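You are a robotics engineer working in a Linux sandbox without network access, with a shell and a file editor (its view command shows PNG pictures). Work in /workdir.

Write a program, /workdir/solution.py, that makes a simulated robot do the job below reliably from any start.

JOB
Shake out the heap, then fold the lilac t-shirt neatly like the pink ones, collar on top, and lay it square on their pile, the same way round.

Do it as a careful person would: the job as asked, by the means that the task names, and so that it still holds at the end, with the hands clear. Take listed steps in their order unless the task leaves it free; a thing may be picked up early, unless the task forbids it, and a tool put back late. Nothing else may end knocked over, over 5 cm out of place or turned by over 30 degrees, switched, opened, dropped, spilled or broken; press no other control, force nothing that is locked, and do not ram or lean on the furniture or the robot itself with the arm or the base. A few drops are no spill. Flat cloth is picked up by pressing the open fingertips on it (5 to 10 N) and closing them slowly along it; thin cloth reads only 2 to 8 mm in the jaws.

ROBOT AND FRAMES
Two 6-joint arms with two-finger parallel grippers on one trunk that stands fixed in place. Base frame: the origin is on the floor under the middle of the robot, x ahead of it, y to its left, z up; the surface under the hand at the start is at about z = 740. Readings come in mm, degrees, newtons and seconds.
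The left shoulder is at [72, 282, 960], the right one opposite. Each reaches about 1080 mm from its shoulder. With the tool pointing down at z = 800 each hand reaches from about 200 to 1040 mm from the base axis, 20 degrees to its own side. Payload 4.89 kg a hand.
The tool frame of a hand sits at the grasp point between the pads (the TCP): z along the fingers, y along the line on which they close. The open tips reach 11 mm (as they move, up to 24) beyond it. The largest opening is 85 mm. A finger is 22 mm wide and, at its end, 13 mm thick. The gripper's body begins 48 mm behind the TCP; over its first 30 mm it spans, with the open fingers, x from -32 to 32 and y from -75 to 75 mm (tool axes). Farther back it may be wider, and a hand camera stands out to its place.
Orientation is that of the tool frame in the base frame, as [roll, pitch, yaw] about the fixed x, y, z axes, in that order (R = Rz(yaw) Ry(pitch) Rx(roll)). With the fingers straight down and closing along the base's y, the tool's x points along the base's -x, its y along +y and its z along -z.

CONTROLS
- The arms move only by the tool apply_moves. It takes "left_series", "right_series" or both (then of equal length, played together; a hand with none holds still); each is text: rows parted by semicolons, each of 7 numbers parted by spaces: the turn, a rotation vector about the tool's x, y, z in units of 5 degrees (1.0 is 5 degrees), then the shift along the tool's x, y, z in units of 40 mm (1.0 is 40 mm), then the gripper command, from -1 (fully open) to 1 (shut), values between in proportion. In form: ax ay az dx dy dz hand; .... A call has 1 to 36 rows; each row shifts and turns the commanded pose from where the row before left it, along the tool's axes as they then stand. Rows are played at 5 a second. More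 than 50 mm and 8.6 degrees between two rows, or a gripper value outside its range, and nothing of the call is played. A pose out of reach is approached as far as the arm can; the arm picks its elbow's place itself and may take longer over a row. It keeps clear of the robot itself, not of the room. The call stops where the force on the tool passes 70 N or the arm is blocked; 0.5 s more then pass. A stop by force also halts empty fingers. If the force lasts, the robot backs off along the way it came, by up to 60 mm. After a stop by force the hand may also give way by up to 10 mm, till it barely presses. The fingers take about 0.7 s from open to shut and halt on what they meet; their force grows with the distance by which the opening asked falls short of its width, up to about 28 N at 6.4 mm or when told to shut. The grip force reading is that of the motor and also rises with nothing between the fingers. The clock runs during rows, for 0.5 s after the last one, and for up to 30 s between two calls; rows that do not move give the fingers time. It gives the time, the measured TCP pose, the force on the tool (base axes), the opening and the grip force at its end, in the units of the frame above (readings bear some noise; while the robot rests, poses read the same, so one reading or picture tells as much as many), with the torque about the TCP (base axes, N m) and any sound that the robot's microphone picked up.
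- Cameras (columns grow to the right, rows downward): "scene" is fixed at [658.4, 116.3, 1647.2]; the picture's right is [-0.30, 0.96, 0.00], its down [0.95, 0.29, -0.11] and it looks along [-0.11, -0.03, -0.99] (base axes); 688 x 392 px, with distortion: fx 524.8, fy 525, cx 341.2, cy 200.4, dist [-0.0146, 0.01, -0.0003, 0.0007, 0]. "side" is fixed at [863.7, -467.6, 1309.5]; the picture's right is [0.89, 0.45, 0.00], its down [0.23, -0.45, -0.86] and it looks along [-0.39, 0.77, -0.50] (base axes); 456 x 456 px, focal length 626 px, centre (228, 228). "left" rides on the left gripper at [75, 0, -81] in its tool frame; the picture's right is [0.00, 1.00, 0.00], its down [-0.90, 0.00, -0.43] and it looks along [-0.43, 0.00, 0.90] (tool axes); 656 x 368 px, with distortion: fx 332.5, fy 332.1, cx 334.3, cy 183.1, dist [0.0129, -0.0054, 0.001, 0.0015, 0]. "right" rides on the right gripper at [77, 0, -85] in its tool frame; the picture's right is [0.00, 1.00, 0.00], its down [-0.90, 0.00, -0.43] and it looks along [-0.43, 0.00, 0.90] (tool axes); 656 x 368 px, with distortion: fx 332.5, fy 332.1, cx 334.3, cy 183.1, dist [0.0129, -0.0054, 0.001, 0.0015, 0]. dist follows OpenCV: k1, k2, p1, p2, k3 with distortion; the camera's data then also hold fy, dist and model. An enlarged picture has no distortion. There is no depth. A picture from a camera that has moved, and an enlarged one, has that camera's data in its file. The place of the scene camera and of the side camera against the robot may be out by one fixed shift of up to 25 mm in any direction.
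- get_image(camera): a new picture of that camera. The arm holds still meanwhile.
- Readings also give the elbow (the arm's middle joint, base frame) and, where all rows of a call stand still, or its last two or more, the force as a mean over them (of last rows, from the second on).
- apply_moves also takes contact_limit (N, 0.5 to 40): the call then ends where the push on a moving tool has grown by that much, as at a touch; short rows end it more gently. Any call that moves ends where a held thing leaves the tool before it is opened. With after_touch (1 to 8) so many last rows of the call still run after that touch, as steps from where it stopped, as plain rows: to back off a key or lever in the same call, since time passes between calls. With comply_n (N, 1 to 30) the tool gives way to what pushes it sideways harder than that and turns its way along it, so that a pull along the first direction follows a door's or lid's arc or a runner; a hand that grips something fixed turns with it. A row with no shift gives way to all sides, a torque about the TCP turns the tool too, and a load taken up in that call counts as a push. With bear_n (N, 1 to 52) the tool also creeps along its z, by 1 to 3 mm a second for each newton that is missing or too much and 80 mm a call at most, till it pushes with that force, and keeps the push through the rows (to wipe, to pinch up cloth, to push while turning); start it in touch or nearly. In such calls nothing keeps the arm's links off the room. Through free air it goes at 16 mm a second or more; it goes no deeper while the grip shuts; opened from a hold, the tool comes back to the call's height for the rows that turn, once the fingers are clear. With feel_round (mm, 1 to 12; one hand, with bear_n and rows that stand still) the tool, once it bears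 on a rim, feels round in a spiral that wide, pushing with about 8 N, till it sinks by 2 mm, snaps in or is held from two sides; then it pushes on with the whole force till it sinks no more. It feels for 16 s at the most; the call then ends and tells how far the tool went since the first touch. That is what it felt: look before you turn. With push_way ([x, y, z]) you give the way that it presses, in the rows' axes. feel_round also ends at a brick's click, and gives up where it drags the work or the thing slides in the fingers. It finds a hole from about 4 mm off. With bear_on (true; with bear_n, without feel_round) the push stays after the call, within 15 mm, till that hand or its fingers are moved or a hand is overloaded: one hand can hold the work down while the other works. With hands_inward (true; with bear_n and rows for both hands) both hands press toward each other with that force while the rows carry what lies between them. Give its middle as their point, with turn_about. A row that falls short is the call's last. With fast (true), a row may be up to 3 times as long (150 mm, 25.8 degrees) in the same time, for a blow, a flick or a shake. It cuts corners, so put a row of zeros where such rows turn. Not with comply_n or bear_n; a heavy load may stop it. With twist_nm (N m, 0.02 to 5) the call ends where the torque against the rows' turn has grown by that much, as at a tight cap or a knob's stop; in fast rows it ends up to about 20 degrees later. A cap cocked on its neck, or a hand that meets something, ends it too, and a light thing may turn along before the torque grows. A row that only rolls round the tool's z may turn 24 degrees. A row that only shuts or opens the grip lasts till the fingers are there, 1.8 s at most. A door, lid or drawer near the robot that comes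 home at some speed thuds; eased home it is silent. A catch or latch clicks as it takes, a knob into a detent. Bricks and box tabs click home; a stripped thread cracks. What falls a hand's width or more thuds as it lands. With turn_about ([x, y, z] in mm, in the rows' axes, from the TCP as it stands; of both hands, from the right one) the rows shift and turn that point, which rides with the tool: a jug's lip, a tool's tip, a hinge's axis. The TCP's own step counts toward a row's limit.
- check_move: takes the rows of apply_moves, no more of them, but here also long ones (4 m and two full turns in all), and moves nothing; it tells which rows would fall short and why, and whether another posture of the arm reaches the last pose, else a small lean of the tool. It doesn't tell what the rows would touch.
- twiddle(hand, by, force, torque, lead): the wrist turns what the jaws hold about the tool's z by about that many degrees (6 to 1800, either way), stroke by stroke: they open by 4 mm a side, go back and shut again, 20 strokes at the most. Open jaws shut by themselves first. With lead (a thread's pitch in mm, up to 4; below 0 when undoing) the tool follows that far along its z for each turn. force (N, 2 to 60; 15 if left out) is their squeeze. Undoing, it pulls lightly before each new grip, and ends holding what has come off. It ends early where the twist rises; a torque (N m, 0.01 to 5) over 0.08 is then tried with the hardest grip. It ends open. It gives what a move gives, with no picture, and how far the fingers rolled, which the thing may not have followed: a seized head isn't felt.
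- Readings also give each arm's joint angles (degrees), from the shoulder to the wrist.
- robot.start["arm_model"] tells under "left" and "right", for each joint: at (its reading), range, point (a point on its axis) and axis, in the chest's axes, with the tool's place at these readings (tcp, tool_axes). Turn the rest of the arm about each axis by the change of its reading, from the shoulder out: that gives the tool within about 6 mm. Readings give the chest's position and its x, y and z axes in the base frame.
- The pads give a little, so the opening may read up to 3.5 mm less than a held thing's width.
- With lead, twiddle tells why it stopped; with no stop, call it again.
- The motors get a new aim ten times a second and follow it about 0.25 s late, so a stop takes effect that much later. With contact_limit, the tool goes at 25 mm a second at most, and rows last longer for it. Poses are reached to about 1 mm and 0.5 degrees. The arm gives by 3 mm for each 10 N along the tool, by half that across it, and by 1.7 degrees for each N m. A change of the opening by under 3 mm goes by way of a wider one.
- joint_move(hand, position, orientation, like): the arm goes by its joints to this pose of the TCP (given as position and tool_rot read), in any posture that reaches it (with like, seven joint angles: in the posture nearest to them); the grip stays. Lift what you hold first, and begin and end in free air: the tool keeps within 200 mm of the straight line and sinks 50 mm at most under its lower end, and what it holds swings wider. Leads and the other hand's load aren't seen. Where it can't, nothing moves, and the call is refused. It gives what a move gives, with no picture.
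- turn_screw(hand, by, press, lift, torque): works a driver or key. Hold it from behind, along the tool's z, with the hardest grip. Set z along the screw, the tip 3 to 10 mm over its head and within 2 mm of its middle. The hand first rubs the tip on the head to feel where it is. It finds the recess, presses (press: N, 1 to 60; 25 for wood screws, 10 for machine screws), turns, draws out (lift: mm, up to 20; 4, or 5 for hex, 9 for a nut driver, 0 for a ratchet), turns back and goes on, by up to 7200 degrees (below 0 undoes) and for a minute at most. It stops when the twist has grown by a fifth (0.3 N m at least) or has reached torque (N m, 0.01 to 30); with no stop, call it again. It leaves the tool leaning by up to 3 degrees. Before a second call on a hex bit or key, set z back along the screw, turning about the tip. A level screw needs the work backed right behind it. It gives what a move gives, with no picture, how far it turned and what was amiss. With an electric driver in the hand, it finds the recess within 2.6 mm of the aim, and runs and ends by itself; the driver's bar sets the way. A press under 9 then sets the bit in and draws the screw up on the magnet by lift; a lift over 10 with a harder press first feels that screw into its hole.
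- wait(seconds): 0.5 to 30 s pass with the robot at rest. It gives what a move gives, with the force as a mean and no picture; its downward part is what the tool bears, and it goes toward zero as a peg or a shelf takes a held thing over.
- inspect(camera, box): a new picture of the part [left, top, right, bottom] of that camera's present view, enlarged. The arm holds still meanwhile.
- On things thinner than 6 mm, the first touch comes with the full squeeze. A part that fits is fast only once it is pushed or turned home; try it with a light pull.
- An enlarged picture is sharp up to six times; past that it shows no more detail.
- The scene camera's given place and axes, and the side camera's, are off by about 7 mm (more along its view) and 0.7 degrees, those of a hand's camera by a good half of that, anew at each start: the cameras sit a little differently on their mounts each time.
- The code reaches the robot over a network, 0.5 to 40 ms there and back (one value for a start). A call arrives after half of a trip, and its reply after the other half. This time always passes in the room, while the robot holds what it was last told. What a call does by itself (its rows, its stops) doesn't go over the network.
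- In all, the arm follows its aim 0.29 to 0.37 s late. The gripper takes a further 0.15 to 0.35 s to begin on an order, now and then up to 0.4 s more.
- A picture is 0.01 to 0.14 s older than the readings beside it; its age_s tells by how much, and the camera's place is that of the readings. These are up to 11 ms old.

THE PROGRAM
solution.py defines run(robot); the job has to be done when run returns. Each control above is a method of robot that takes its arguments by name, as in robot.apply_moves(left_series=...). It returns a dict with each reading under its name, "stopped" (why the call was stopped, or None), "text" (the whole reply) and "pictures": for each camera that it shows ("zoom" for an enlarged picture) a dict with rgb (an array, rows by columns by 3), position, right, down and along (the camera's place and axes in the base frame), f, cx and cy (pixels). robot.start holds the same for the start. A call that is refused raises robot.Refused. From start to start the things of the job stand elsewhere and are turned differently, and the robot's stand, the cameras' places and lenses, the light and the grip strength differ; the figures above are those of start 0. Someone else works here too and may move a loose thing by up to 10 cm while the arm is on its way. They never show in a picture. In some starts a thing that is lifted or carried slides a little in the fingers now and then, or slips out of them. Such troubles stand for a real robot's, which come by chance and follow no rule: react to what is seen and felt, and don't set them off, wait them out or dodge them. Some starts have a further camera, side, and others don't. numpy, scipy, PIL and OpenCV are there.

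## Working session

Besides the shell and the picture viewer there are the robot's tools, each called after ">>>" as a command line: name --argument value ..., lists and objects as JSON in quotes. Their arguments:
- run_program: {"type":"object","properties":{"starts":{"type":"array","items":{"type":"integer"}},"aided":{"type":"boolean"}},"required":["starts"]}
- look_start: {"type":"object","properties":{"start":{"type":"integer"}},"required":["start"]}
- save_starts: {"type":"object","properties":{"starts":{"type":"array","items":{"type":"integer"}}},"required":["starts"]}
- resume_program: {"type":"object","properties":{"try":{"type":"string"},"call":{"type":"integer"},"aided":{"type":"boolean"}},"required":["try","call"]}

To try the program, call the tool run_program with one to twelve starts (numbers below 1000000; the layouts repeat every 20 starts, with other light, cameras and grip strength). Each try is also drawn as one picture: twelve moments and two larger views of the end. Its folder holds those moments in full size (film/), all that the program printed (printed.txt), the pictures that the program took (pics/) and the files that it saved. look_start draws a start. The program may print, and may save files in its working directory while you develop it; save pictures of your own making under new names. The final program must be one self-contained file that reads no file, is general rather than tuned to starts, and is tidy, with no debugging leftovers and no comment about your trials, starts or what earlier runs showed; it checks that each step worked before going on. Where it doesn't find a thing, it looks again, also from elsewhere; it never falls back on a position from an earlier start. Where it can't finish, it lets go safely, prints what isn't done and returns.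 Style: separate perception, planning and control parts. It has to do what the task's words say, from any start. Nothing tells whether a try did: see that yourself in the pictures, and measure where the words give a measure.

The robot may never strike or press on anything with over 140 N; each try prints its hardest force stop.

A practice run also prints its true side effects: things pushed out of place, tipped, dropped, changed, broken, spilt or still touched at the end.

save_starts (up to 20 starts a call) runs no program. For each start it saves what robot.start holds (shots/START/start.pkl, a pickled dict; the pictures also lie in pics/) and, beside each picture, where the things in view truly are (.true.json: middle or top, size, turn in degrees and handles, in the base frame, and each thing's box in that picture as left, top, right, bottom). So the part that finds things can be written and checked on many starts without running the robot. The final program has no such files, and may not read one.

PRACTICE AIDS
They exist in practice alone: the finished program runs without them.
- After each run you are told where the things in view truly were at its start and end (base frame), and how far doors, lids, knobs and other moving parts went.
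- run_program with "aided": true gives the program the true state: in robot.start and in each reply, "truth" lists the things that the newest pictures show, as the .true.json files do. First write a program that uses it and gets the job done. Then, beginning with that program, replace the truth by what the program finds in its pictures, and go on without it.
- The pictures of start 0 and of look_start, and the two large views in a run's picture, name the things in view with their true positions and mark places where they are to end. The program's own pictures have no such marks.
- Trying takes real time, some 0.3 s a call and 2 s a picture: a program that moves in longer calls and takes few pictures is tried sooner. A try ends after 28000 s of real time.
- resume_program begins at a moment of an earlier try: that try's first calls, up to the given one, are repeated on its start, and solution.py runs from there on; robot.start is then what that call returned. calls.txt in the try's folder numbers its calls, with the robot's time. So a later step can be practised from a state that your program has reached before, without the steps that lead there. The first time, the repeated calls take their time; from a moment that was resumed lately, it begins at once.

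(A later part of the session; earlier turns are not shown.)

```bash
cd /workdir; cat src/c_shirt.py src/d_plan.py
```

```text
# --------------------------------------------------------------------------
# Perception: the shirt
# --------------------------------------------------------------------------

# The flat shirt's landmarks: how far down from the neck, and how far out from the middle.
NECK, SHOULDER, CUFF_TOP, CUFF_LOW, ARMPIT, HEM = (np.array(p, float) for p in (
    (0, 55), (38, 152), (117, 266), (207, 208), (195, 172), (465, 174)))
NAPE = np.array([14.0, 0.0])
SIDES = (1, -1)


def mirrored(points, side):
    return np.asarray(points, float) * [1, side]


@dataclass
class Pattern:
    """Points along a part of the shirt's rim, with their outward normals."""
    points: np.ndarray
    normals: np.ndarray

    @classmethod
    def along(cls, corners, sides=SIDES):
        """From corners on the left half, listed from the neck to the hem."""
        points, normals = [], []
        for a, b in zip(corners, corners[1:]):
            count = max(int(distance(a, b) / 12), 1)
            points += [a + (k + 0.5) / count * (np.asarray(b) - a) for k in range(count)]
            normals += [left_of(unit(np.asarray(b) - a))] * count
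        return cls(*(np.vstack([mirrored(part, side) for side in sides]) for part in (points, normals)))

    def __add__(self, other):
        return Pattern(np.vstack([self.points, other.points]), np.vstack([self.normals, other.normals]))


HEM_MIDDLE = HEM * [1, 0]
WHOLE = Pattern.along([NAPE, NECK, SHOULDER, CUFF_TOP, CUFF_LOW, ARMPIT, HEM, HEM_MIDDLE])
HEM_END = Pattern.along([HEM - [130, 0], HEM, HEM_MIDDLE])
SLEEVES = {side: Pattern.along([NECK, SHOULDER, CUFF_TOP, CUFF_LOW, ARMPIT], [side]) for side in SIDES}


class Silhouette:
    """The lilac shirt as seen from above."""

    def __init__(self, views, height=6.0):
        votes, count = np.zeros(MAP_X.shape, np.float32), np.zeros(MAP_X.shape, np.float32)
        for view in views:
            colours, seen = view.from_above(height)
            votes += is_lilac(colours) & seen
            count += seen
        lilac = cv2.GaussianBlur(votes / np.maximum(count, 1), (0, 0), 1.5) > 0.5
        self.mask = ndimage.binary_fill_holes(largest(morph(morph(lilac, cv2.MORPH_CLOSE, 4), cv2.MORPH_OPEN, 4)))
        self.area = area(self.mask)
        if self.area < 4000:
            raise Trouble("the lilac shirt is not in sight")
        self.cut_off = area(morph(self.mask, cv2.MORPH_DILATE, 6) & (count == 0)) > 300
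        self.flower = largest(morph(self.mask & ~lilac & (count > 0), cv2.MORPH_OPEN, 4))
        self.middle = places(self.mask).mean(0)
        outside, inside = (cv2.distanceTransform(m.astype(np.uint8), cv2.DIST_L2, 5) for m in (~self.mask, self.mask))
        self.gap = cv2.GaussianBlur(CELL * (outside - inside + self.mask - 0.5), (0, 0), 1.0)
        self.slopes = np.gradient(cv2.GaussianBlur(self.gap, (0, 0), 2.0), CELL)
        rim = max(cv2.findContours(self.mask.astype(np.uint8), cv2.RETR_EXTERNAL, cv2.CHAIN_APPROX_NONE)[0], key=len)
        self.rim = rim[:, 0, ::-1] * CELL + MAP_ORIGIN

    def tips(self, radius=36.0):
        """The rim's convex corners and how full of cloth a disc round each is."""
        kernel = disc(radius).astype(np.float32)
        fullness = sample(cv2.filter2D(self.mask.astype(np.float32), -1, kernel / kernel.sum()), self.rim)
        fullness = ndimage.gaussian_filter1d(fullness, 2, mode="wrap")
        sharp = (fullness <= ndimage.minimum_filter1d(fullness, 25, mode="wrap")) & (fullness < 0.44)
        return self.rim[sharp], fullness[sharp]

    def extreme(self, way, near=None, within=np.inf):
        """The rim's farthest point in a direction, among those near a place."""
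        beyond = 0 if near is None else np.maximum(np.linalg.norm(self.rim - near, axis=1) - within, 0)
        return self.rim[np.argmax(self.rim @ unit(way) - 3 * beyond)]

    def inward(self, point, radius=50.0):
        cloth = places(self.mask)
        return unit(cloth[np.linalg.norm(cloth - point, axis=1) < radius].mean(0) - point)

    def _agreement(self, pattern, centres, angles, slack):
        """For each pose and each of the pattern's points: how well the rim runs there, from 0 to 1."""
        cosine, sine = np.cos(np.radians(angles)), np.sin(np.radians(angles))
        axes = np.array([[cosine, sine], [-sine, cosine]]).transpose(2, 0, 1)
        points, normals = centres[:, None] + pattern.points @ axes, pattern.normals @ axes
        facing = sum(sample(self.slopes[k], points, 0) * normals[..., k] for k in (0, 1))
        return np.clip((facing - 0.5) / 0.35, 0, 1) / (1 + (sample(self.gap, points) / slack) ** 4)

    def match(self, pattern, frame, slack=9.0):
        return float(self._agreement(pattern, frame.centre[None], np.array([frame.angle]), slack).mean())

    def fit(self, pattern, anchor, spots, angles):
        """The shirt's frame that best lays the pattern on the rim, tried with its anchor on each spot."""
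        trials = np.array([[*spot, angle] for spot in spots for angle in angles])
        steps = np.array(list(itertools.product((-1, 0, 1), repeat=3)), float)
        shifted = Pattern(pattern.points - anchor, pattern.normals)

        def scores(poses, slack):
            return self._agreement(shifted, poses[:, :2], poses[:, 2], slack).mean(1)
        results = []
        for pose in trials[np.argsort(-scores(trials, 18.0))[:5]]:
            for size, slack in ((12, 16), (8, 12), (5, 9), (3, 7), (2, 6), (1, 5), (1, 5)):
                nearby = pose + steps * [size, size, size / 3]
                pose = nearby[scores(nearby, slack).argmax()]
            results.append(Frame(Frame(pose[:2], pose[2]).world(-anchor), float(wrap(pose[2]))))
        return max(results, key=lambda frame: self.match(pattern, frame))

    def fit_near(self, pattern, frame):
        anchor = pattern.points.mean(0)
        spots = [frame.world(anchor + [u, v]) for u in range(-100, 101, 25) for v in range(-100, 101, 25)]
        return self.fit(pattern, anchor, spots, frame.angle + np.arange(-18, 19, 6))

    def covers(self, frame, along, across):
        """The share of a rectangle, given by its spans in the frame, that is cloth."""
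        grid = np.stack(np.meshgrid(np.linspace(*along, 20), np.linspace(*across, 20)), -1)
        return float((sample(self.gap, frame.world(grid)) < 0).mean())


ALL_ANGLES = np.arange(0.0, 360.0, 6.0)


def find_whole(shape):
    """The best pose of the whole flat shirt."""
    return shape.fit(WHOLE, np.array([225.0, 0.0]), [shape.middle], ALL_ANGLES)


def find_hem(shape):
    """The pose of the shirt's lower part and how surely it lies flat there."""
    tips = shape.tips()[0]
    frames = [shape.fit(HEM_END, mirrored(HEM, side), tips, ALL_ANGLES) for side in SIDES] if len(tips) else []
    return max(((frame, shape.match(HEM_END, frame, 12.0) * shape.covers(frame, (270, 450), (-160, 160)))
                for frame in frames), key=lambda found: found[1], default=(None, 0.0))


def find_sleeve(shape):
    """The pose of the shirt by one flat sleeve and shoulder, its side, and how sure that is."""
    tips = shape.tips()[0]
    found = []
    for side in SIDES if len(tips) else ():
        frame = shape.fit(SLEEVES[side], mirrored(CUFF_TOP, side), tips, ALL_ANGLES)
        cornered = np.linalg.norm(tips - frame.world(mirrored(CUFF_LOW, side)), axis=1).min() < 22
        body = shape.covers(frame, (70, 240), (40 * side, 150 * side))
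        found.append((frame, side, shape.match(SLEEVES[side], frame, 7.0) * body * (1.0 if cornered else 0.7)))
    return max(found, key=lambda entry: entry[2], default=(None, 0, 0.0))

# --------------------------------------------------------------------------
# Planning: arms
# --------------------------------------------------------------------------

@dataclass
class Pose:
    """Where the shut fingertips are, how the hand is turned, and the opening asked."""
    tip: np.ndarray
    yaw: float
    lean: np.ndarray = field(default_factory=lambda: np.zeros(2))
    opening: float = 0.0
    freedom: str = "any"

    def between(self, other, share):
        def mix(a, b):
            return a + share * (np.asarray(b, float) - a)
        return replace(other, tip=mix(self.tip, other.tip), yaw=float(mix(self.yaw, other.yaw)),
                       lean=mix(self.lean, other.lean))

    def raised(self, by, **changes):
        return replace(self, tip=self.tip + by * UP, **changes)

    def rotation(self):
        return tool_rotation(self.yaw, self.lean)[0]


@dataclass
class Grip:
    """A place to pinch: the fingers close along the heading, give or take the leeway."""
    xy: np.ndarray
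    closing: float
    leeway: float = 0.0
    height: float = 0.0
    opening: float = 40.0
    force: float = 6.0
    roll: float = 0.0


class Arm:
    """Kinematics of one arm, and a hull of spheres round its links."""
    UPPER, FORE, INSET, WRIST, HAND = 425.0, 392.0, 134.0, 100.0, 242.0
    RADII = np.array([62, 62, 70, 72, 64] + [50] * 4 + [48] * 3 + [46] * 5 + [42, 28, 28, 32, 26, 17, 17, 12, 12], float)
    FINGERS = 4

    def __init__(self, side, start):
        self.out = OUTWARD[side]
        self.base = np.add(start["chest position"], start["arm_model"][side]["point"][0])

    def bearing(self, xy):
        """The heading of the arm's plane when the hand is over this place."""
        reach = np.asarray(xy[:2]) - self.base[:2]
        return heading(reach) + self.out * np.degrees(np.arcsin(min(self.INSET / np.linalg.norm(reach), 1)))

    def posture(self, tips, yaws, leans, openings):
        """For each pose: how strained the joints are (0 is at ease), and the hull's centres."""
        frames = tool_rotation(yaws, leans).as_matrix()
        x, y, z = frames[..., 0], frames[..., 1], frames[..., 2]
        tcp = tips - TIP * z
        centre = tcp - self.HAND * z
        reach = centre - self.base
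        radius = np.maximum(np.hypot(reach[:, 0], reach[:, 1]), self.INSET + 1)
        turn = np.arctan2(reach[:, 1], reach[:, 0]) + self.out * np.arcsin(self.INSET / radius)
        ahead = np.c_[np.cos(turn), np.sin(turn), np.zeros(len(turn))]
        axis = np.cross(UP, ahead)
        link = np.cross(z, axis)
        link /= np.maximum(np.linalg.norm(link, axis=1, keepdims=True), 1e-6)
        wrist = reach - self.WRIST * link
        u, v = np.sum(wrist * ahead, 1), wrist[:, 2]
        span = np.hypot(u, v)
        cosine = (span ** 2 + self.UPPER ** 2 - self.FORE ** 2) / (2 * self.UPPER * span)
        shoulder = np.arctan2(u, v) - np.arccos(np.clip(cosine, -1, 1))
        elbow = self.base + self.UPPER * (np.sin(shoulder)[:, None] * ahead + np.cos(shoulder)[:, None] * UP)
        wrist = self.base + u[:, None] * ahead + v[:, None] * UP
        fore = wrist - elbow
        pitch = np.degrees(np.arctan2(np.sum(fore * ahead, 1), fore[:, 2])
                           - np.arctan2(np.sum(link * ahead, 1), link[:, 2])) + 90
        swing = np.degrees(np.arcsin(np.clip(np.sum(z * axis, 1), -1, 1)))
        roll = np.degrees(np.arctan2(np.sum(np.cross(-link, x) * z, 1), -np.sum(link * x, 1)))
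        expected = np.degrees(turn) - yaws
        roll = expected + wrap(roll - expected)
        strain = np.max([(span - 780) / 30, (330 - span) / 60, (np.abs(swing) - 50) / 18, (np.abs(roll) - 155) / 15,
                         (pitch - 195) / 20, (15 - pitch) / 20, (260 - radius) / 50], axis=0)
        inward = -self.out * axis
        hull = [self.base + 138 * inward + share * (elbow - self.base) for share in (0.25, 0.5, 0.75)]
        hull += [elbow + 150 * inward, elbow + 20 * inward]
        hull += [elbow + 7 * inward + share * fore for share in (0.2, 0.4, 0.6, 0.8)]
        hull += [wrist + step * inward for step in (-10, 65, 134)]
        hull += [centre - 115 * link, centre - 50 * link, centre - 28 * z, centre + 40 * z, centre + 105 * z]
        half = np.reshape(openings, (-1, 1)) / 2
        hull += [tcp - 85 * z] + [tcp - 60 * z + sign * (34 + half / 3) * y for sign in (1, -1)]
        hull += [tcp - 88 * z + 80 * x, tcp - 85 * z - 48 * x]
        hull += [tcp + ahead * z + sign * (half + out) * y for ahead, out in ((-18, 10), (12, 5)) for sign in (1, -1)]
        return np.maximum(strain, 0), np.stack(hull, 1)


class Planner:
    """Picks the hands' lean along given ways so that the arms reach and stay clear."""
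    LEANS = np.array([[0.0, 0.0]] + [size * direction(angle) for size in (10, 20, 30, 40, 52, 64, 76)
                                     for angle in range(0, 360, 20)])
    PITCHES = np.array([0.0, 8, -8, 16, -16, 24, -24, 32, -32, 40, -40])
    LIMIT = 1.0

    def __init__(self, start, room):
        self.arms = {side: Arm(side, start) for side in HANDS}
        self.room = room
        self.caution = 0.0

    def _options(self, pose):
        if pose.freedom == "none":
            return np.array([pose.lean], float)
        return np.vstack([pose.lean, self.LEANS])

    def _room_risk(self, hull):
        radii, room = Arm.RADII, self.room
        finger = np.arange(len(radii)) >= len(radii) - Arm.FINGERS
        sill = np.where(hull[..., 0] < 350, 45, 0)
        risk = [(70 - (room.wall - sill - hull[..., 1] - radii)) / 50,
                (60 - (room.edge + 800 - hull[..., 0] - radii)) / 40]
        over_table = np.hypot(np.maximum(room.edge - hull[..., 0], 0), np.maximum(hull[..., 2] - TABLE_Z, 0))
        risk.append(np.where(finger, 0, (14 - (over_table - radii)) / 12))
        if room.pile is not None:
            risk.append((12 - (room.pile.gap(hull + 20 * finger[:, None] * UP) - radii)) / 14)
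        if room.basket is not None:
            risk.append((32 - (room.basket.gap(hull) - radii)) / 22)
        return np.maximum(np.max(risk, axis=(0, 2)), 0)

    def _arm_risk(self, hull, other):
        """The risk that the arms meet, for hulls that broadcast against each other."""
        hull, other = hull.astype(np.float32), other.astype(np.float32)
        squares = (np.sum(hull ** 2, -1)[..., :, None] + np.sum(other ** 2, -1)[..., None, :]
                   - 2 * hull @ np.swapaxes(other, -1, -2))
        gaps = np.sqrt(np.maximum(squares, 0)) - (Arm.RADII[:, None] + Arm.RADII).astype(np.float32)
        return np.maximum((55 + self.caution - gaps.min((-1, -2))) / 38, 0)

    @staticmethod
    def _price(risk):
        return 6 * risk ** 2 + 40 * np.maximum(risk - 0.7, 0)

    def _choose_leans(self, side, way, others):
        """Cheapest sequence of leans, by dynamic programming; the first pose stays."""
        total, before, back, options = np.zeros(1), np.array([way[0].lean]), [], []
        for pose, other in zip(way[1:], others[1:]):
            leans = self._options(pose)
            count = len(leans)
            strain, hull = self.arms[side].posture(np.tile(pose.tip, (count, 1)), np.full(count, pose.yaw), leans,
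                                                   pose.opening)
            risk = np.maximum(strain, self._room_risk(hull))
            if other is not None:
                risk = np.maximum(risk, self._arm_risk(hull, other))
            cost = self._price(risk) + np.sum((leans - pose.lean) ** 2, 1) / 40 ** 2
            steps = total + np.sum((leans[:, None] - before) ** 2, -1) / 22 ** 2
            back.append(steps.argmin(1))
            options.append(leans)
            total, before = steps.min(1) + cost, leans
        pick, chosen = int(total.argmin()), []
        for pose, leans, source in zip(way[:0:-1], options[::-1], back[::-1]):
            chosen.append(replace(pose, lean=leans[pick]))
            pick = source[pick]
        return [way[0]] + chosen[::-1]

    def _hull(self, side, way):
        return self.arms[side].posture(np.array([p.tip for p in way]), np.array([p.yaw for p in way]),
                                       np.array([p.lean for p in way]), np.array([p.opening for p in way]))

    def plan(self, now, goals):
        """Ways of equal length for both hands through their goals, and the worst risk on them."""
        count = len(next(iter(goals.values())))
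        ways = {side: [now[side]] for side in HANDS}
        for index in range(count):
            last = {side: ways[side][-1] for side in HANDS}
            ends = {side: goals[side][index] if side in goals else replace(now[side], freedom="none") for side in HANDS}
            parts = max(int(np.ceil(max(distance(ends[s].tip, last[s].tip) / 130, abs(ends[s].yaw - last[s].yaw) / 45, 1)))
                        for s in HANDS)
            for side in HANDS:
                still = ends[side].freedom == "none" and distance(ends[side].tip, last[side].tip) < 1
                ways[side] += [replace(last[side].between(ends[side], k / parts), freedom="none" if still else "any")
                               for k in range(1, parts)] + [ends[side]]
        chosen = {side: ways[side] if side not in goals else None for side in HANDS}
        order = list(goals)
        for side in order + order[:len(order) - 1]:
            other = chosen[OTHER[side]]
            others = [None] * len(ways[side]) if other is None else self._hull(OTHER[side], other)[1]
            chosen[side] = self._choose_leans(side, ways[side], others)
        return chosen, self.rate(chosen, order)

    def rate(self, ways, moving):
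        """The worst risk on the ways; a way may start from a tight spot if it gets no tighter."""
        present = self._risk({side: [way[0]] * 2 for side, way in ways.items()}, moving)
        return self._risk(ways, moving) / max(1.0, present + 0.1)

    def _risk(self, ways, moving):
        fine = {side: [a.between(b, share) for a, b in zip(way, way[1:]) for share in (0.5, 1.0)]
                for side, way in ways.items()}
        postures = {side: self._hull(side, fine[side]) for side in HANDS}
        risks = [self._arm_risk(postures["left"][1], postures["right"][1])]
        for side in moving:
            risks += [postures[side][0], self._room_risk(postures[side][1])]
        return float(np.max(risks))

    def _stances(self, side, grip):
        """The hand's possible poses on a grip, with their costs and hulls. Both fingertips stay level."""
        bearing = self.arms[side].bearing(grip.xy)
        poses, costs = [], []
        for deviation, half_turn in itertools.product(np.unique(np.linspace(-1, 1, 7) * grip.leeway), (0, 180)):
            yaw = bearing + wrap(grip.closing + deviation + half_turn - 90 - bearing)
            for pitch in self.PITCHES:
                lowest_edge = 10 * np.sin(np.radians(abs(pitch)))
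                xy = grip.xy + np.clip(pitch / 2, -8, 8) * direction(yaw)
                lean = pitch * direction(yaw) + grip.roll * direction(grip.closing)
                poses.append(Pose(at(xy, grip.height + lowest_edge), yaw, lean, grip.opening, "none"))
                costs.append((pitch / 35) ** 2 + (deviation / 45) ** 2 + ((yaw - bearing) / 110) ** 2)
        strain, hull = self._hull(side, poses)
        risks = np.maximum(strain, self._room_risk(hull))
        best = np.argsort(np.add(costs, self._price(risks)))[:60]
        return [poses[i] for i in best], np.add(costs, self._price(risks))[best], risks[best], hull[best]

    def _stance_sets(self, grips):
        """For each combination of yaws the cheapest poses of the gripping hands, with cost and risk."""
        poses, costs, risks, hulls = zip(*(self._stances(side, grip) for side, grip in grips.items()))
        cost, risk = costs[0], risks[0]
        if len(grips) == 2:
            clash = self._arm_risk(hulls[0][:, None], hulls[1])
            cost = costs[0][:, None] + costs[1] + self._price(clash)
            risk = np.maximum(np.maximum.outer(*risks), clash)
        sets = {}
        for index in zip(*np.unravel_index(np.argsort(cost, axis=None)[:1500], cost.shape)):
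            chosen = {side: options[i] for side, options, i in zip(grips, poses, index)}
            sets.setdefault(tuple(pose.yaw for pose in chosen.values()), (cost[index], risk[index], chosen, grips))
        return list(sets.values())

    def choose_grips(self, choices, idle, afterwards):
        """Of several sets of grips, the one that suits the arms best, there and on the ways afterwards."""
        sets = sorted((entry for grips in choices for entry in self._stance_sets(grips)), key=lambda entry: entry[0])
        rated = []
        for cost, risk, poses, grips in [entry for entry in sets if entry[1] <= self.LIMIT][:8]:
            if rated and cost > min(rated, key=lambda entry: entry[0])[0]:
                break
            later = self.plan({**idle, **poses}, afterwards(poses))[1]
            if later <= self.LIMIT:
                rated.append((cost + self._price(later) / 2, poses, grips))
        if not rated:
            raise Unreachable("the arms cannot get at the cloth there")
        return min(rated, key=lambda entry: entry[0])[1:]
```

```bash
cd /workdir; cat src/d_plan2.py src/e_control.py
```

```text
# --------------------------------------------------------------------------
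# Planning: what to do with the cloth
# --------------------------------------------------------------------------

FOLD_LINE = 104.0
BUNDLE_LENGTH = 238.0
HEM_GRIP = HEM - [16, 14]


def choose_lane(room):
    """The frame in which the flat shirt, collar towards the robot, has most room to be folded."""
    best, best_score = None, -np.inf
    necks = np.stack(np.meshgrid(room.edge + np.arange(-20.0, 45, 10),
                                 room.pile.centre[1] + np.arange(250.0, 650, 5)), -1).reshape(-1, 2)
    for angle in np.arange(-20.0, 10.1, 2.5):
        def placed(points):
            return necks[:, None] + Frame(np.zeros(2), angle).world(points)
        rim = placed(WHOLE.points[::2])
        cuffs = placed([[150, 255], [150, -255]])
        gaps = [room.basket.level_gap(rim) - 5, room.pile.level_gap(rim), room.wall - 200 - rim[..., 1],
                room.basket.level_gap(placed([HEM_GRIP])) - 78, room.pile.level_gap(placed([[450, -195]])) - 10,
                room.pile.level_gap(cuffs) - 10, cuffs[..., 0] - room.edge - 30]
        score = (np.minimum(np.min([gap.min(1) for gap in gaps], axis=0), 30) - 0.25 * abs(angle)
                 + 0.1 * (necks[:, 0] - room.edge) - 0.4 * np.maximum(necks[:, 0] - 450, 0))
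        if score.max() > best_score:
            best, best_score = Frame(necks[score.argmax()], angle), score.max()
    return best


def held(pose, xy, height, turn=0.0, lean=(0.0, 0.0)):
    """A pose on the way of a hand that holds cloth; the planner may change its lean."""
    return Pose(at(xy, height), pose.yaw + turn, np.array(lean, float), 0.0)


def width_of(poses):
    return distance(poses["left"].tip[:2], poses["right"].tip[:2])


def pair_way(poses, stations):
    """Ways for two hands that carry the shirt. A station is a frame between them, their height and distance."""
    facing = heading(poses["left"].tip - poses["right"].tip) - 90
    return {side: [held(pose, frame.point(0, OUTWARD[side] * width / 2), height, wrap(frame.angle - facing))
                   for frame, height, width in stations] for side, pose in poses.items()}


def joined(*parts):
    return {side: [pose for part in parts for pose in part[side]] for side in parts[0]}


def eased(ways, arms):
    """The ways with no wrist turned far; the cloth twists a little instead."""
    def ease(side, pose):
        bearing = arms[side].bearing(pose.tip)
        return replace(pose, yaw=float(np.clip(pose.yaw, bearing - 100, bearing + 100)))
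    return {side: [ease(side, pose) for pose in way] for side, way in ways.items()}


def lift_off(poses, towards, height=170.0):
    """The first station: up from the table, and a part of the way to a place."""
    middle = (poses["left"].tip + poses["right"].tip)[:2] / 2
    return (Frame(middle + 0.25 * (towards - middle), heading(poses["left"].tip - poses["right"].tip) - 90),
            height, 0.9 * width_of(poses))


def hang_by_one(pose, lane, room):
    """The left hand lifts the shirt clear, then trails it out to the left."""
    top = np.array([room.edge + 250, lane.point(250, -50)[1]])
    end = np.array([room.edge + 70, room.wall - 215])
    up = [held(pose, pose.tip[:2] + 0.3 * (top - pose.tip[:2]), 230), held(pose, top, 610)]
    down = [held(pose, top, 570), held(pose, top + 0.62 * (end - top), 270), held(pose, end, 14)]
    return {"left": up}, {"left": down}


def hang_by_two(poses, lane):
    """Both hands lift the shirt, spread between them."""
    station = Frame(lane.point(290, 0), lane.angle / 2)
    return pair_way(poses, [lift_off(poses, station.centre), (station, 450, width_of(poses))])


def trail_to_robot(poses, lane, room):
    """Both hands lay the hanging shirt down towards the robot, so that its lowest part lies flat."""
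    width = width_of(poses)
    start, end = lane.point(390, 0), lane.point((room.edge + 45 - lane.centre[0]), 0)
    return pair_way(poses, [(Frame(start, lane.angle / 2), 390, width), (Frame(end, 0.0), 14, width)])


def lay_by_hem(poses, lane, width):
    """Both hands lift the shirt by its hem and lay it in the lane, collar first."""
    def station(along, height):
        return Frame(lane.point(along, 0), lane.angle), height, width
    up = pair_way(poses, [lift_off(poses, lane.point(150, 0)), station(130, 545)])
    down = pair_way(poses, [station(-25, 490), station(40, 400), station(HEM_GRIP[0] - 40, 36), station(HEM_GRIP[0], 8)])
    return up, down


def lay_crosswise(poses, lane, room, width):
    """Both hands lay the hem down pointing at the robot, where either hand can take either corner."""
    middle = np.array([room.edge + 45 + width / 2, lane.point(200, -90)[1]])
    stations = [lift_off(poses, middle), (Frame(middle + [0, 220], -40.0), 430, width),
                (Frame(middle + [0, 250], -80.0), 280, width), (Frame(middle, -90.0), 10, width)]
    return pair_way(poses, stations)


def fold_arc(pose, start, end, landing):
    """A hand's way from one place on the table over to another, turning the cloth over."""
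    radius = distance(start, end) / 2
    way = []
    for angle in (40, 90, 140, 180):
        share = (1 - np.cos(np.radians(angle))) / 2
        height = 4 + 0.8 * radius * np.sin(np.radians(angle)) + (landing - 4) * np.sqrt(share)
        lean = (1 - share) * pose.lean + 40 * share * unit(start - end)
        way.append(held(pose, pose.tip[:2] + share * (end - pose.tip[:2]), height, 0.0, lean))
    return way


def lay_on_pile(pose, bundle, pile, bite):
    """The right hand lifts the bundle by its fold and lays it on the pile, which turns it collar up."""
    turn = wrap(pile.angle - bundle.angle)
    end = -BUNDLE_LENGTH / 2 + bite
    hang = BUNDLE_LENGTH - bite
    start = pose.tip[:2]
    up = [held(pose, start - 50 * direction(bundle.angle), 110), held(pose, start - 130 * direction(bundle.angle), hang + 60),
          held(pose, pile.point(end + hang + 25, 0), pile.height + hang + 45, turn)]
    down = [held(pose, pile.point(end + along, 0), pile.height + height, turn, lean * direction(pile.angle))
            for along, height, lean in ((hang + 25, hang + 12, 0), (hang / 2 + 10, hang / 2 + 5, 25), (0, 20, 50))]
    return {"right": up}, {"right": down}

# --------------------------------------------------------------------------
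# Control
# --------------------------------------------------------------------------

class Hands:
    """Plays planned ways on the robot and keeps its latest readings."""
    MAX_ROWS = 36

    def __init__(self, robot, planner):
        self.robot, self.planner, self.reading = robot, planner, robot.start
        self.asked = {side: 0.0 if self.opening(side) < 18 else self.opening(side) for side in HANDS}
        self.yaws = {side: planner.arms[side].bearing(robot.start[side + "_position"])
                     + OUTWARD[side] * robot.start[side + "_joint angles"][6] for side in HANDS}
        self.balance = {}

    def opening(self, side):
        return min(float(self.reading[side + "_opening"]), FULL_OPENING)

    def force(self, side):
        return np.array(self.reading[side + "_ft_force"], float)

    def _frame(self, side):
        return (np.array(self.reading[side + "_position"], float),
                Rotation.from_euler("xyz", self.reading[side + "_tool_rot"], degrees=True))

    def pose(self, side):
        position, rotation = self._frame(side)
        yaw, lean = yaw_and_lean(rotation)
        yaw = self.yaws[side] + wrap(yaw - self.yaws[side])
        return Pose(position + TIP * rotation.apply(UP), yaw, lean, self.asked[side])

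    def poses(self):
        return {side: self.pose(side) for side in HANDS}

    def _rows(self, side, poses):
        position, rotation = self._frame(side)
        rows = []
        for pose in poses:
            turned = pose.rotation()
            target = pose.tip - TIP * turned.apply(UP)
            turn = np.degrees((rotation.inv() * turned).as_rotvec()) / 5
            shift = rotation.inv().apply(target - position) / 40
            grip = np.clip(1 - 2 * pose.opening / FULL_OPENING, -1, 1)
            rows.append(" ".join(f"{value:.4f}" for value in (*turn, *shift, grip)))
            position, rotation = target, turned
        return "; ".join(rows)

    def play(self, tracks, **options):
        """One pose a row for each hand; raises Trouble where the robot stops short."""
        for first in range(0, len(next(iter(tracks.values()))), self.MAX_ROWS):
            part = {side: poses[first:first + self.MAX_ROWS] for side, poses in tracks.items()}
            try:
                self.reading = self.robot.apply_moves(
                    **{side + "_series": self._rows(side, poses) for side, poses in part.items()}, **options)
            except self.robot.Refused as refusal:
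                raise Trouble(f"a move was refused: {refusal}") from None
            for side, poses in part.items():
                self.asked[side] = poses[-1].opening
                self.yaws[side] = (self.planner.arms[side].bearing(self.reading[side + "_position"])
                                   + OUTWARD[side] * self.reading[side + "_joint angles"][6])
            if "contact_limit" in options:
                return
            if self.reading["stopped"]:
                raise Trouble(f"a move stopped: {self.reading['stopped']}")
            if "bear_n" not in options and any(distance(self.pose(side).tip, poses[-1].tip) > 25
                                               for side, poses in part.items()):
                raise Trouble("a move fell short")

    @staticmethod
    def _tracks(ways, moving, step):
        """The ways cut into rows of at most step mm."""
        tracks = {side: [] for side in moving}
        for index in range(1, len(ways[moving[0]])):
            pairs = {side: ways[side][index - 1:index + 1] for side in moving}
            count = 1
            for a, b in pairs.values():
                turn = np.degrees((a.rotation().inv() * b.rotation()).magnitude())
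                length = distance(a.tip, b.tip) + np.radians(distance(a.lean, b.lean)) * TIP
                count = max(count, int(np.ceil(max(length / step, turn / (20 if step > 44 else 7.5)) - 0.05)))
            for side, (a, b) in pairs.items():
                tracks[side] += [a.between(b, k / count) for k in range(1, count + 1)]
        return tracks

    def _in_reach(self, tracks):
        """Asks the robot whether it would get through the rows."""
        stride = len(next(iter(tracks.values()))) // self.MAX_ROWS + 1
        try:
            reply = self.robot.check_move(**{side + "_series": self._rows(side, poses[::-stride][::-1])
                                             for side, poses in tracks.items()})
        except self.robot.Refused:
            return True
        return all(float(gap) < 12 for gap in re.findall(r"short by ([\d.]+) mm", reply["text"]))

    def move(self, goals, step=90.0):
        """Takes hands through their lists of goals, in rows of at most step mm."""
        for caution in (0.0, 25.0, 50.0):
            self.planner.caution = caution
            ways, _ = self.planner.plan(self.poses(), goals)
            self.planner.caution = 0.0
            tracks = self._tracks(ways, list(goals), step)
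            if self.planner.rate(ways, list(goals)) <= self.planner.LIMIT and self._in_reach(tracks):
                return self.play(tracks, **({"fast": True} if step > 44 else {}))
        raise Unreachable("there is no clear way for the arms")

    def holds(self, side):
        return self.asked[side] == 0 and self.opening(side) > 0.8

    def check_hold(self, sides):
        for side in sides:
            if not self.holds(side):
                raise Trouble(f"the {side} hand has no hold of the shirt")

    def carry(self, goals, step=80.0):
        self.move(goals, step)
        self.check_hold(goals)

    def pinch(self, poses, force, slides):
        """From above the poses: presses the open fingertips on the cloth and shuts them along it."""
        self.move({side: [pose.raised(8)] for side, pose in poses.items()}, step=35)
        now = self.poses()
        self.play({side: [now[side]] + [replace(now[side], tip=now[side].tip + share * np.r_[slides[side], 0], opening=0)
                                        for share in (0.5, 1, 1)] for side in poses}, bear_n=force)
        self.check_hold(poses)

    def shake(self, sides, stroke):
        now = self.poses()
        self.play({side: [replace(now[side], tip=now[side].tip + share * np.asarray(stroke))
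                          for share in (1, 1, 0, 0, 1, 1, 0, 0)] for side in sides}, fast=True)
        self.check_hold(sides)

    def stretch(self, widest):
        """Draws the hands apart till the cloth between them is taut."""
        now = self.poses()
        apart = unit(now["left"].tip - now["right"].tip)
        steps = np.arange(10.0, (widest - width_of(now)) / 2, 10.0)
        if len(steps):
            self.play({side: [replace(now[side], tip=now[side].tip + OUTWARD[side] * step * apart) for step in steps]
                       for side in HANDS}, contact_limit=2.5)
            self.check_hold(HANDS)

    def release(self, sides, opening=45.0):
        self.play({side: [replace(self.pose(side), opening=opening)] for side in sides})

    def look(self, side):
        reply = self.robot.get_image(camera=side)
        picture = reply["pictures"][side]
        view = View(picture, finger_mask(picture, self.reading, side))
        if side not in self.balance:
            self.balance[side] = colour_balance(view)
        return replace(view, balance=self.balance[side])
```

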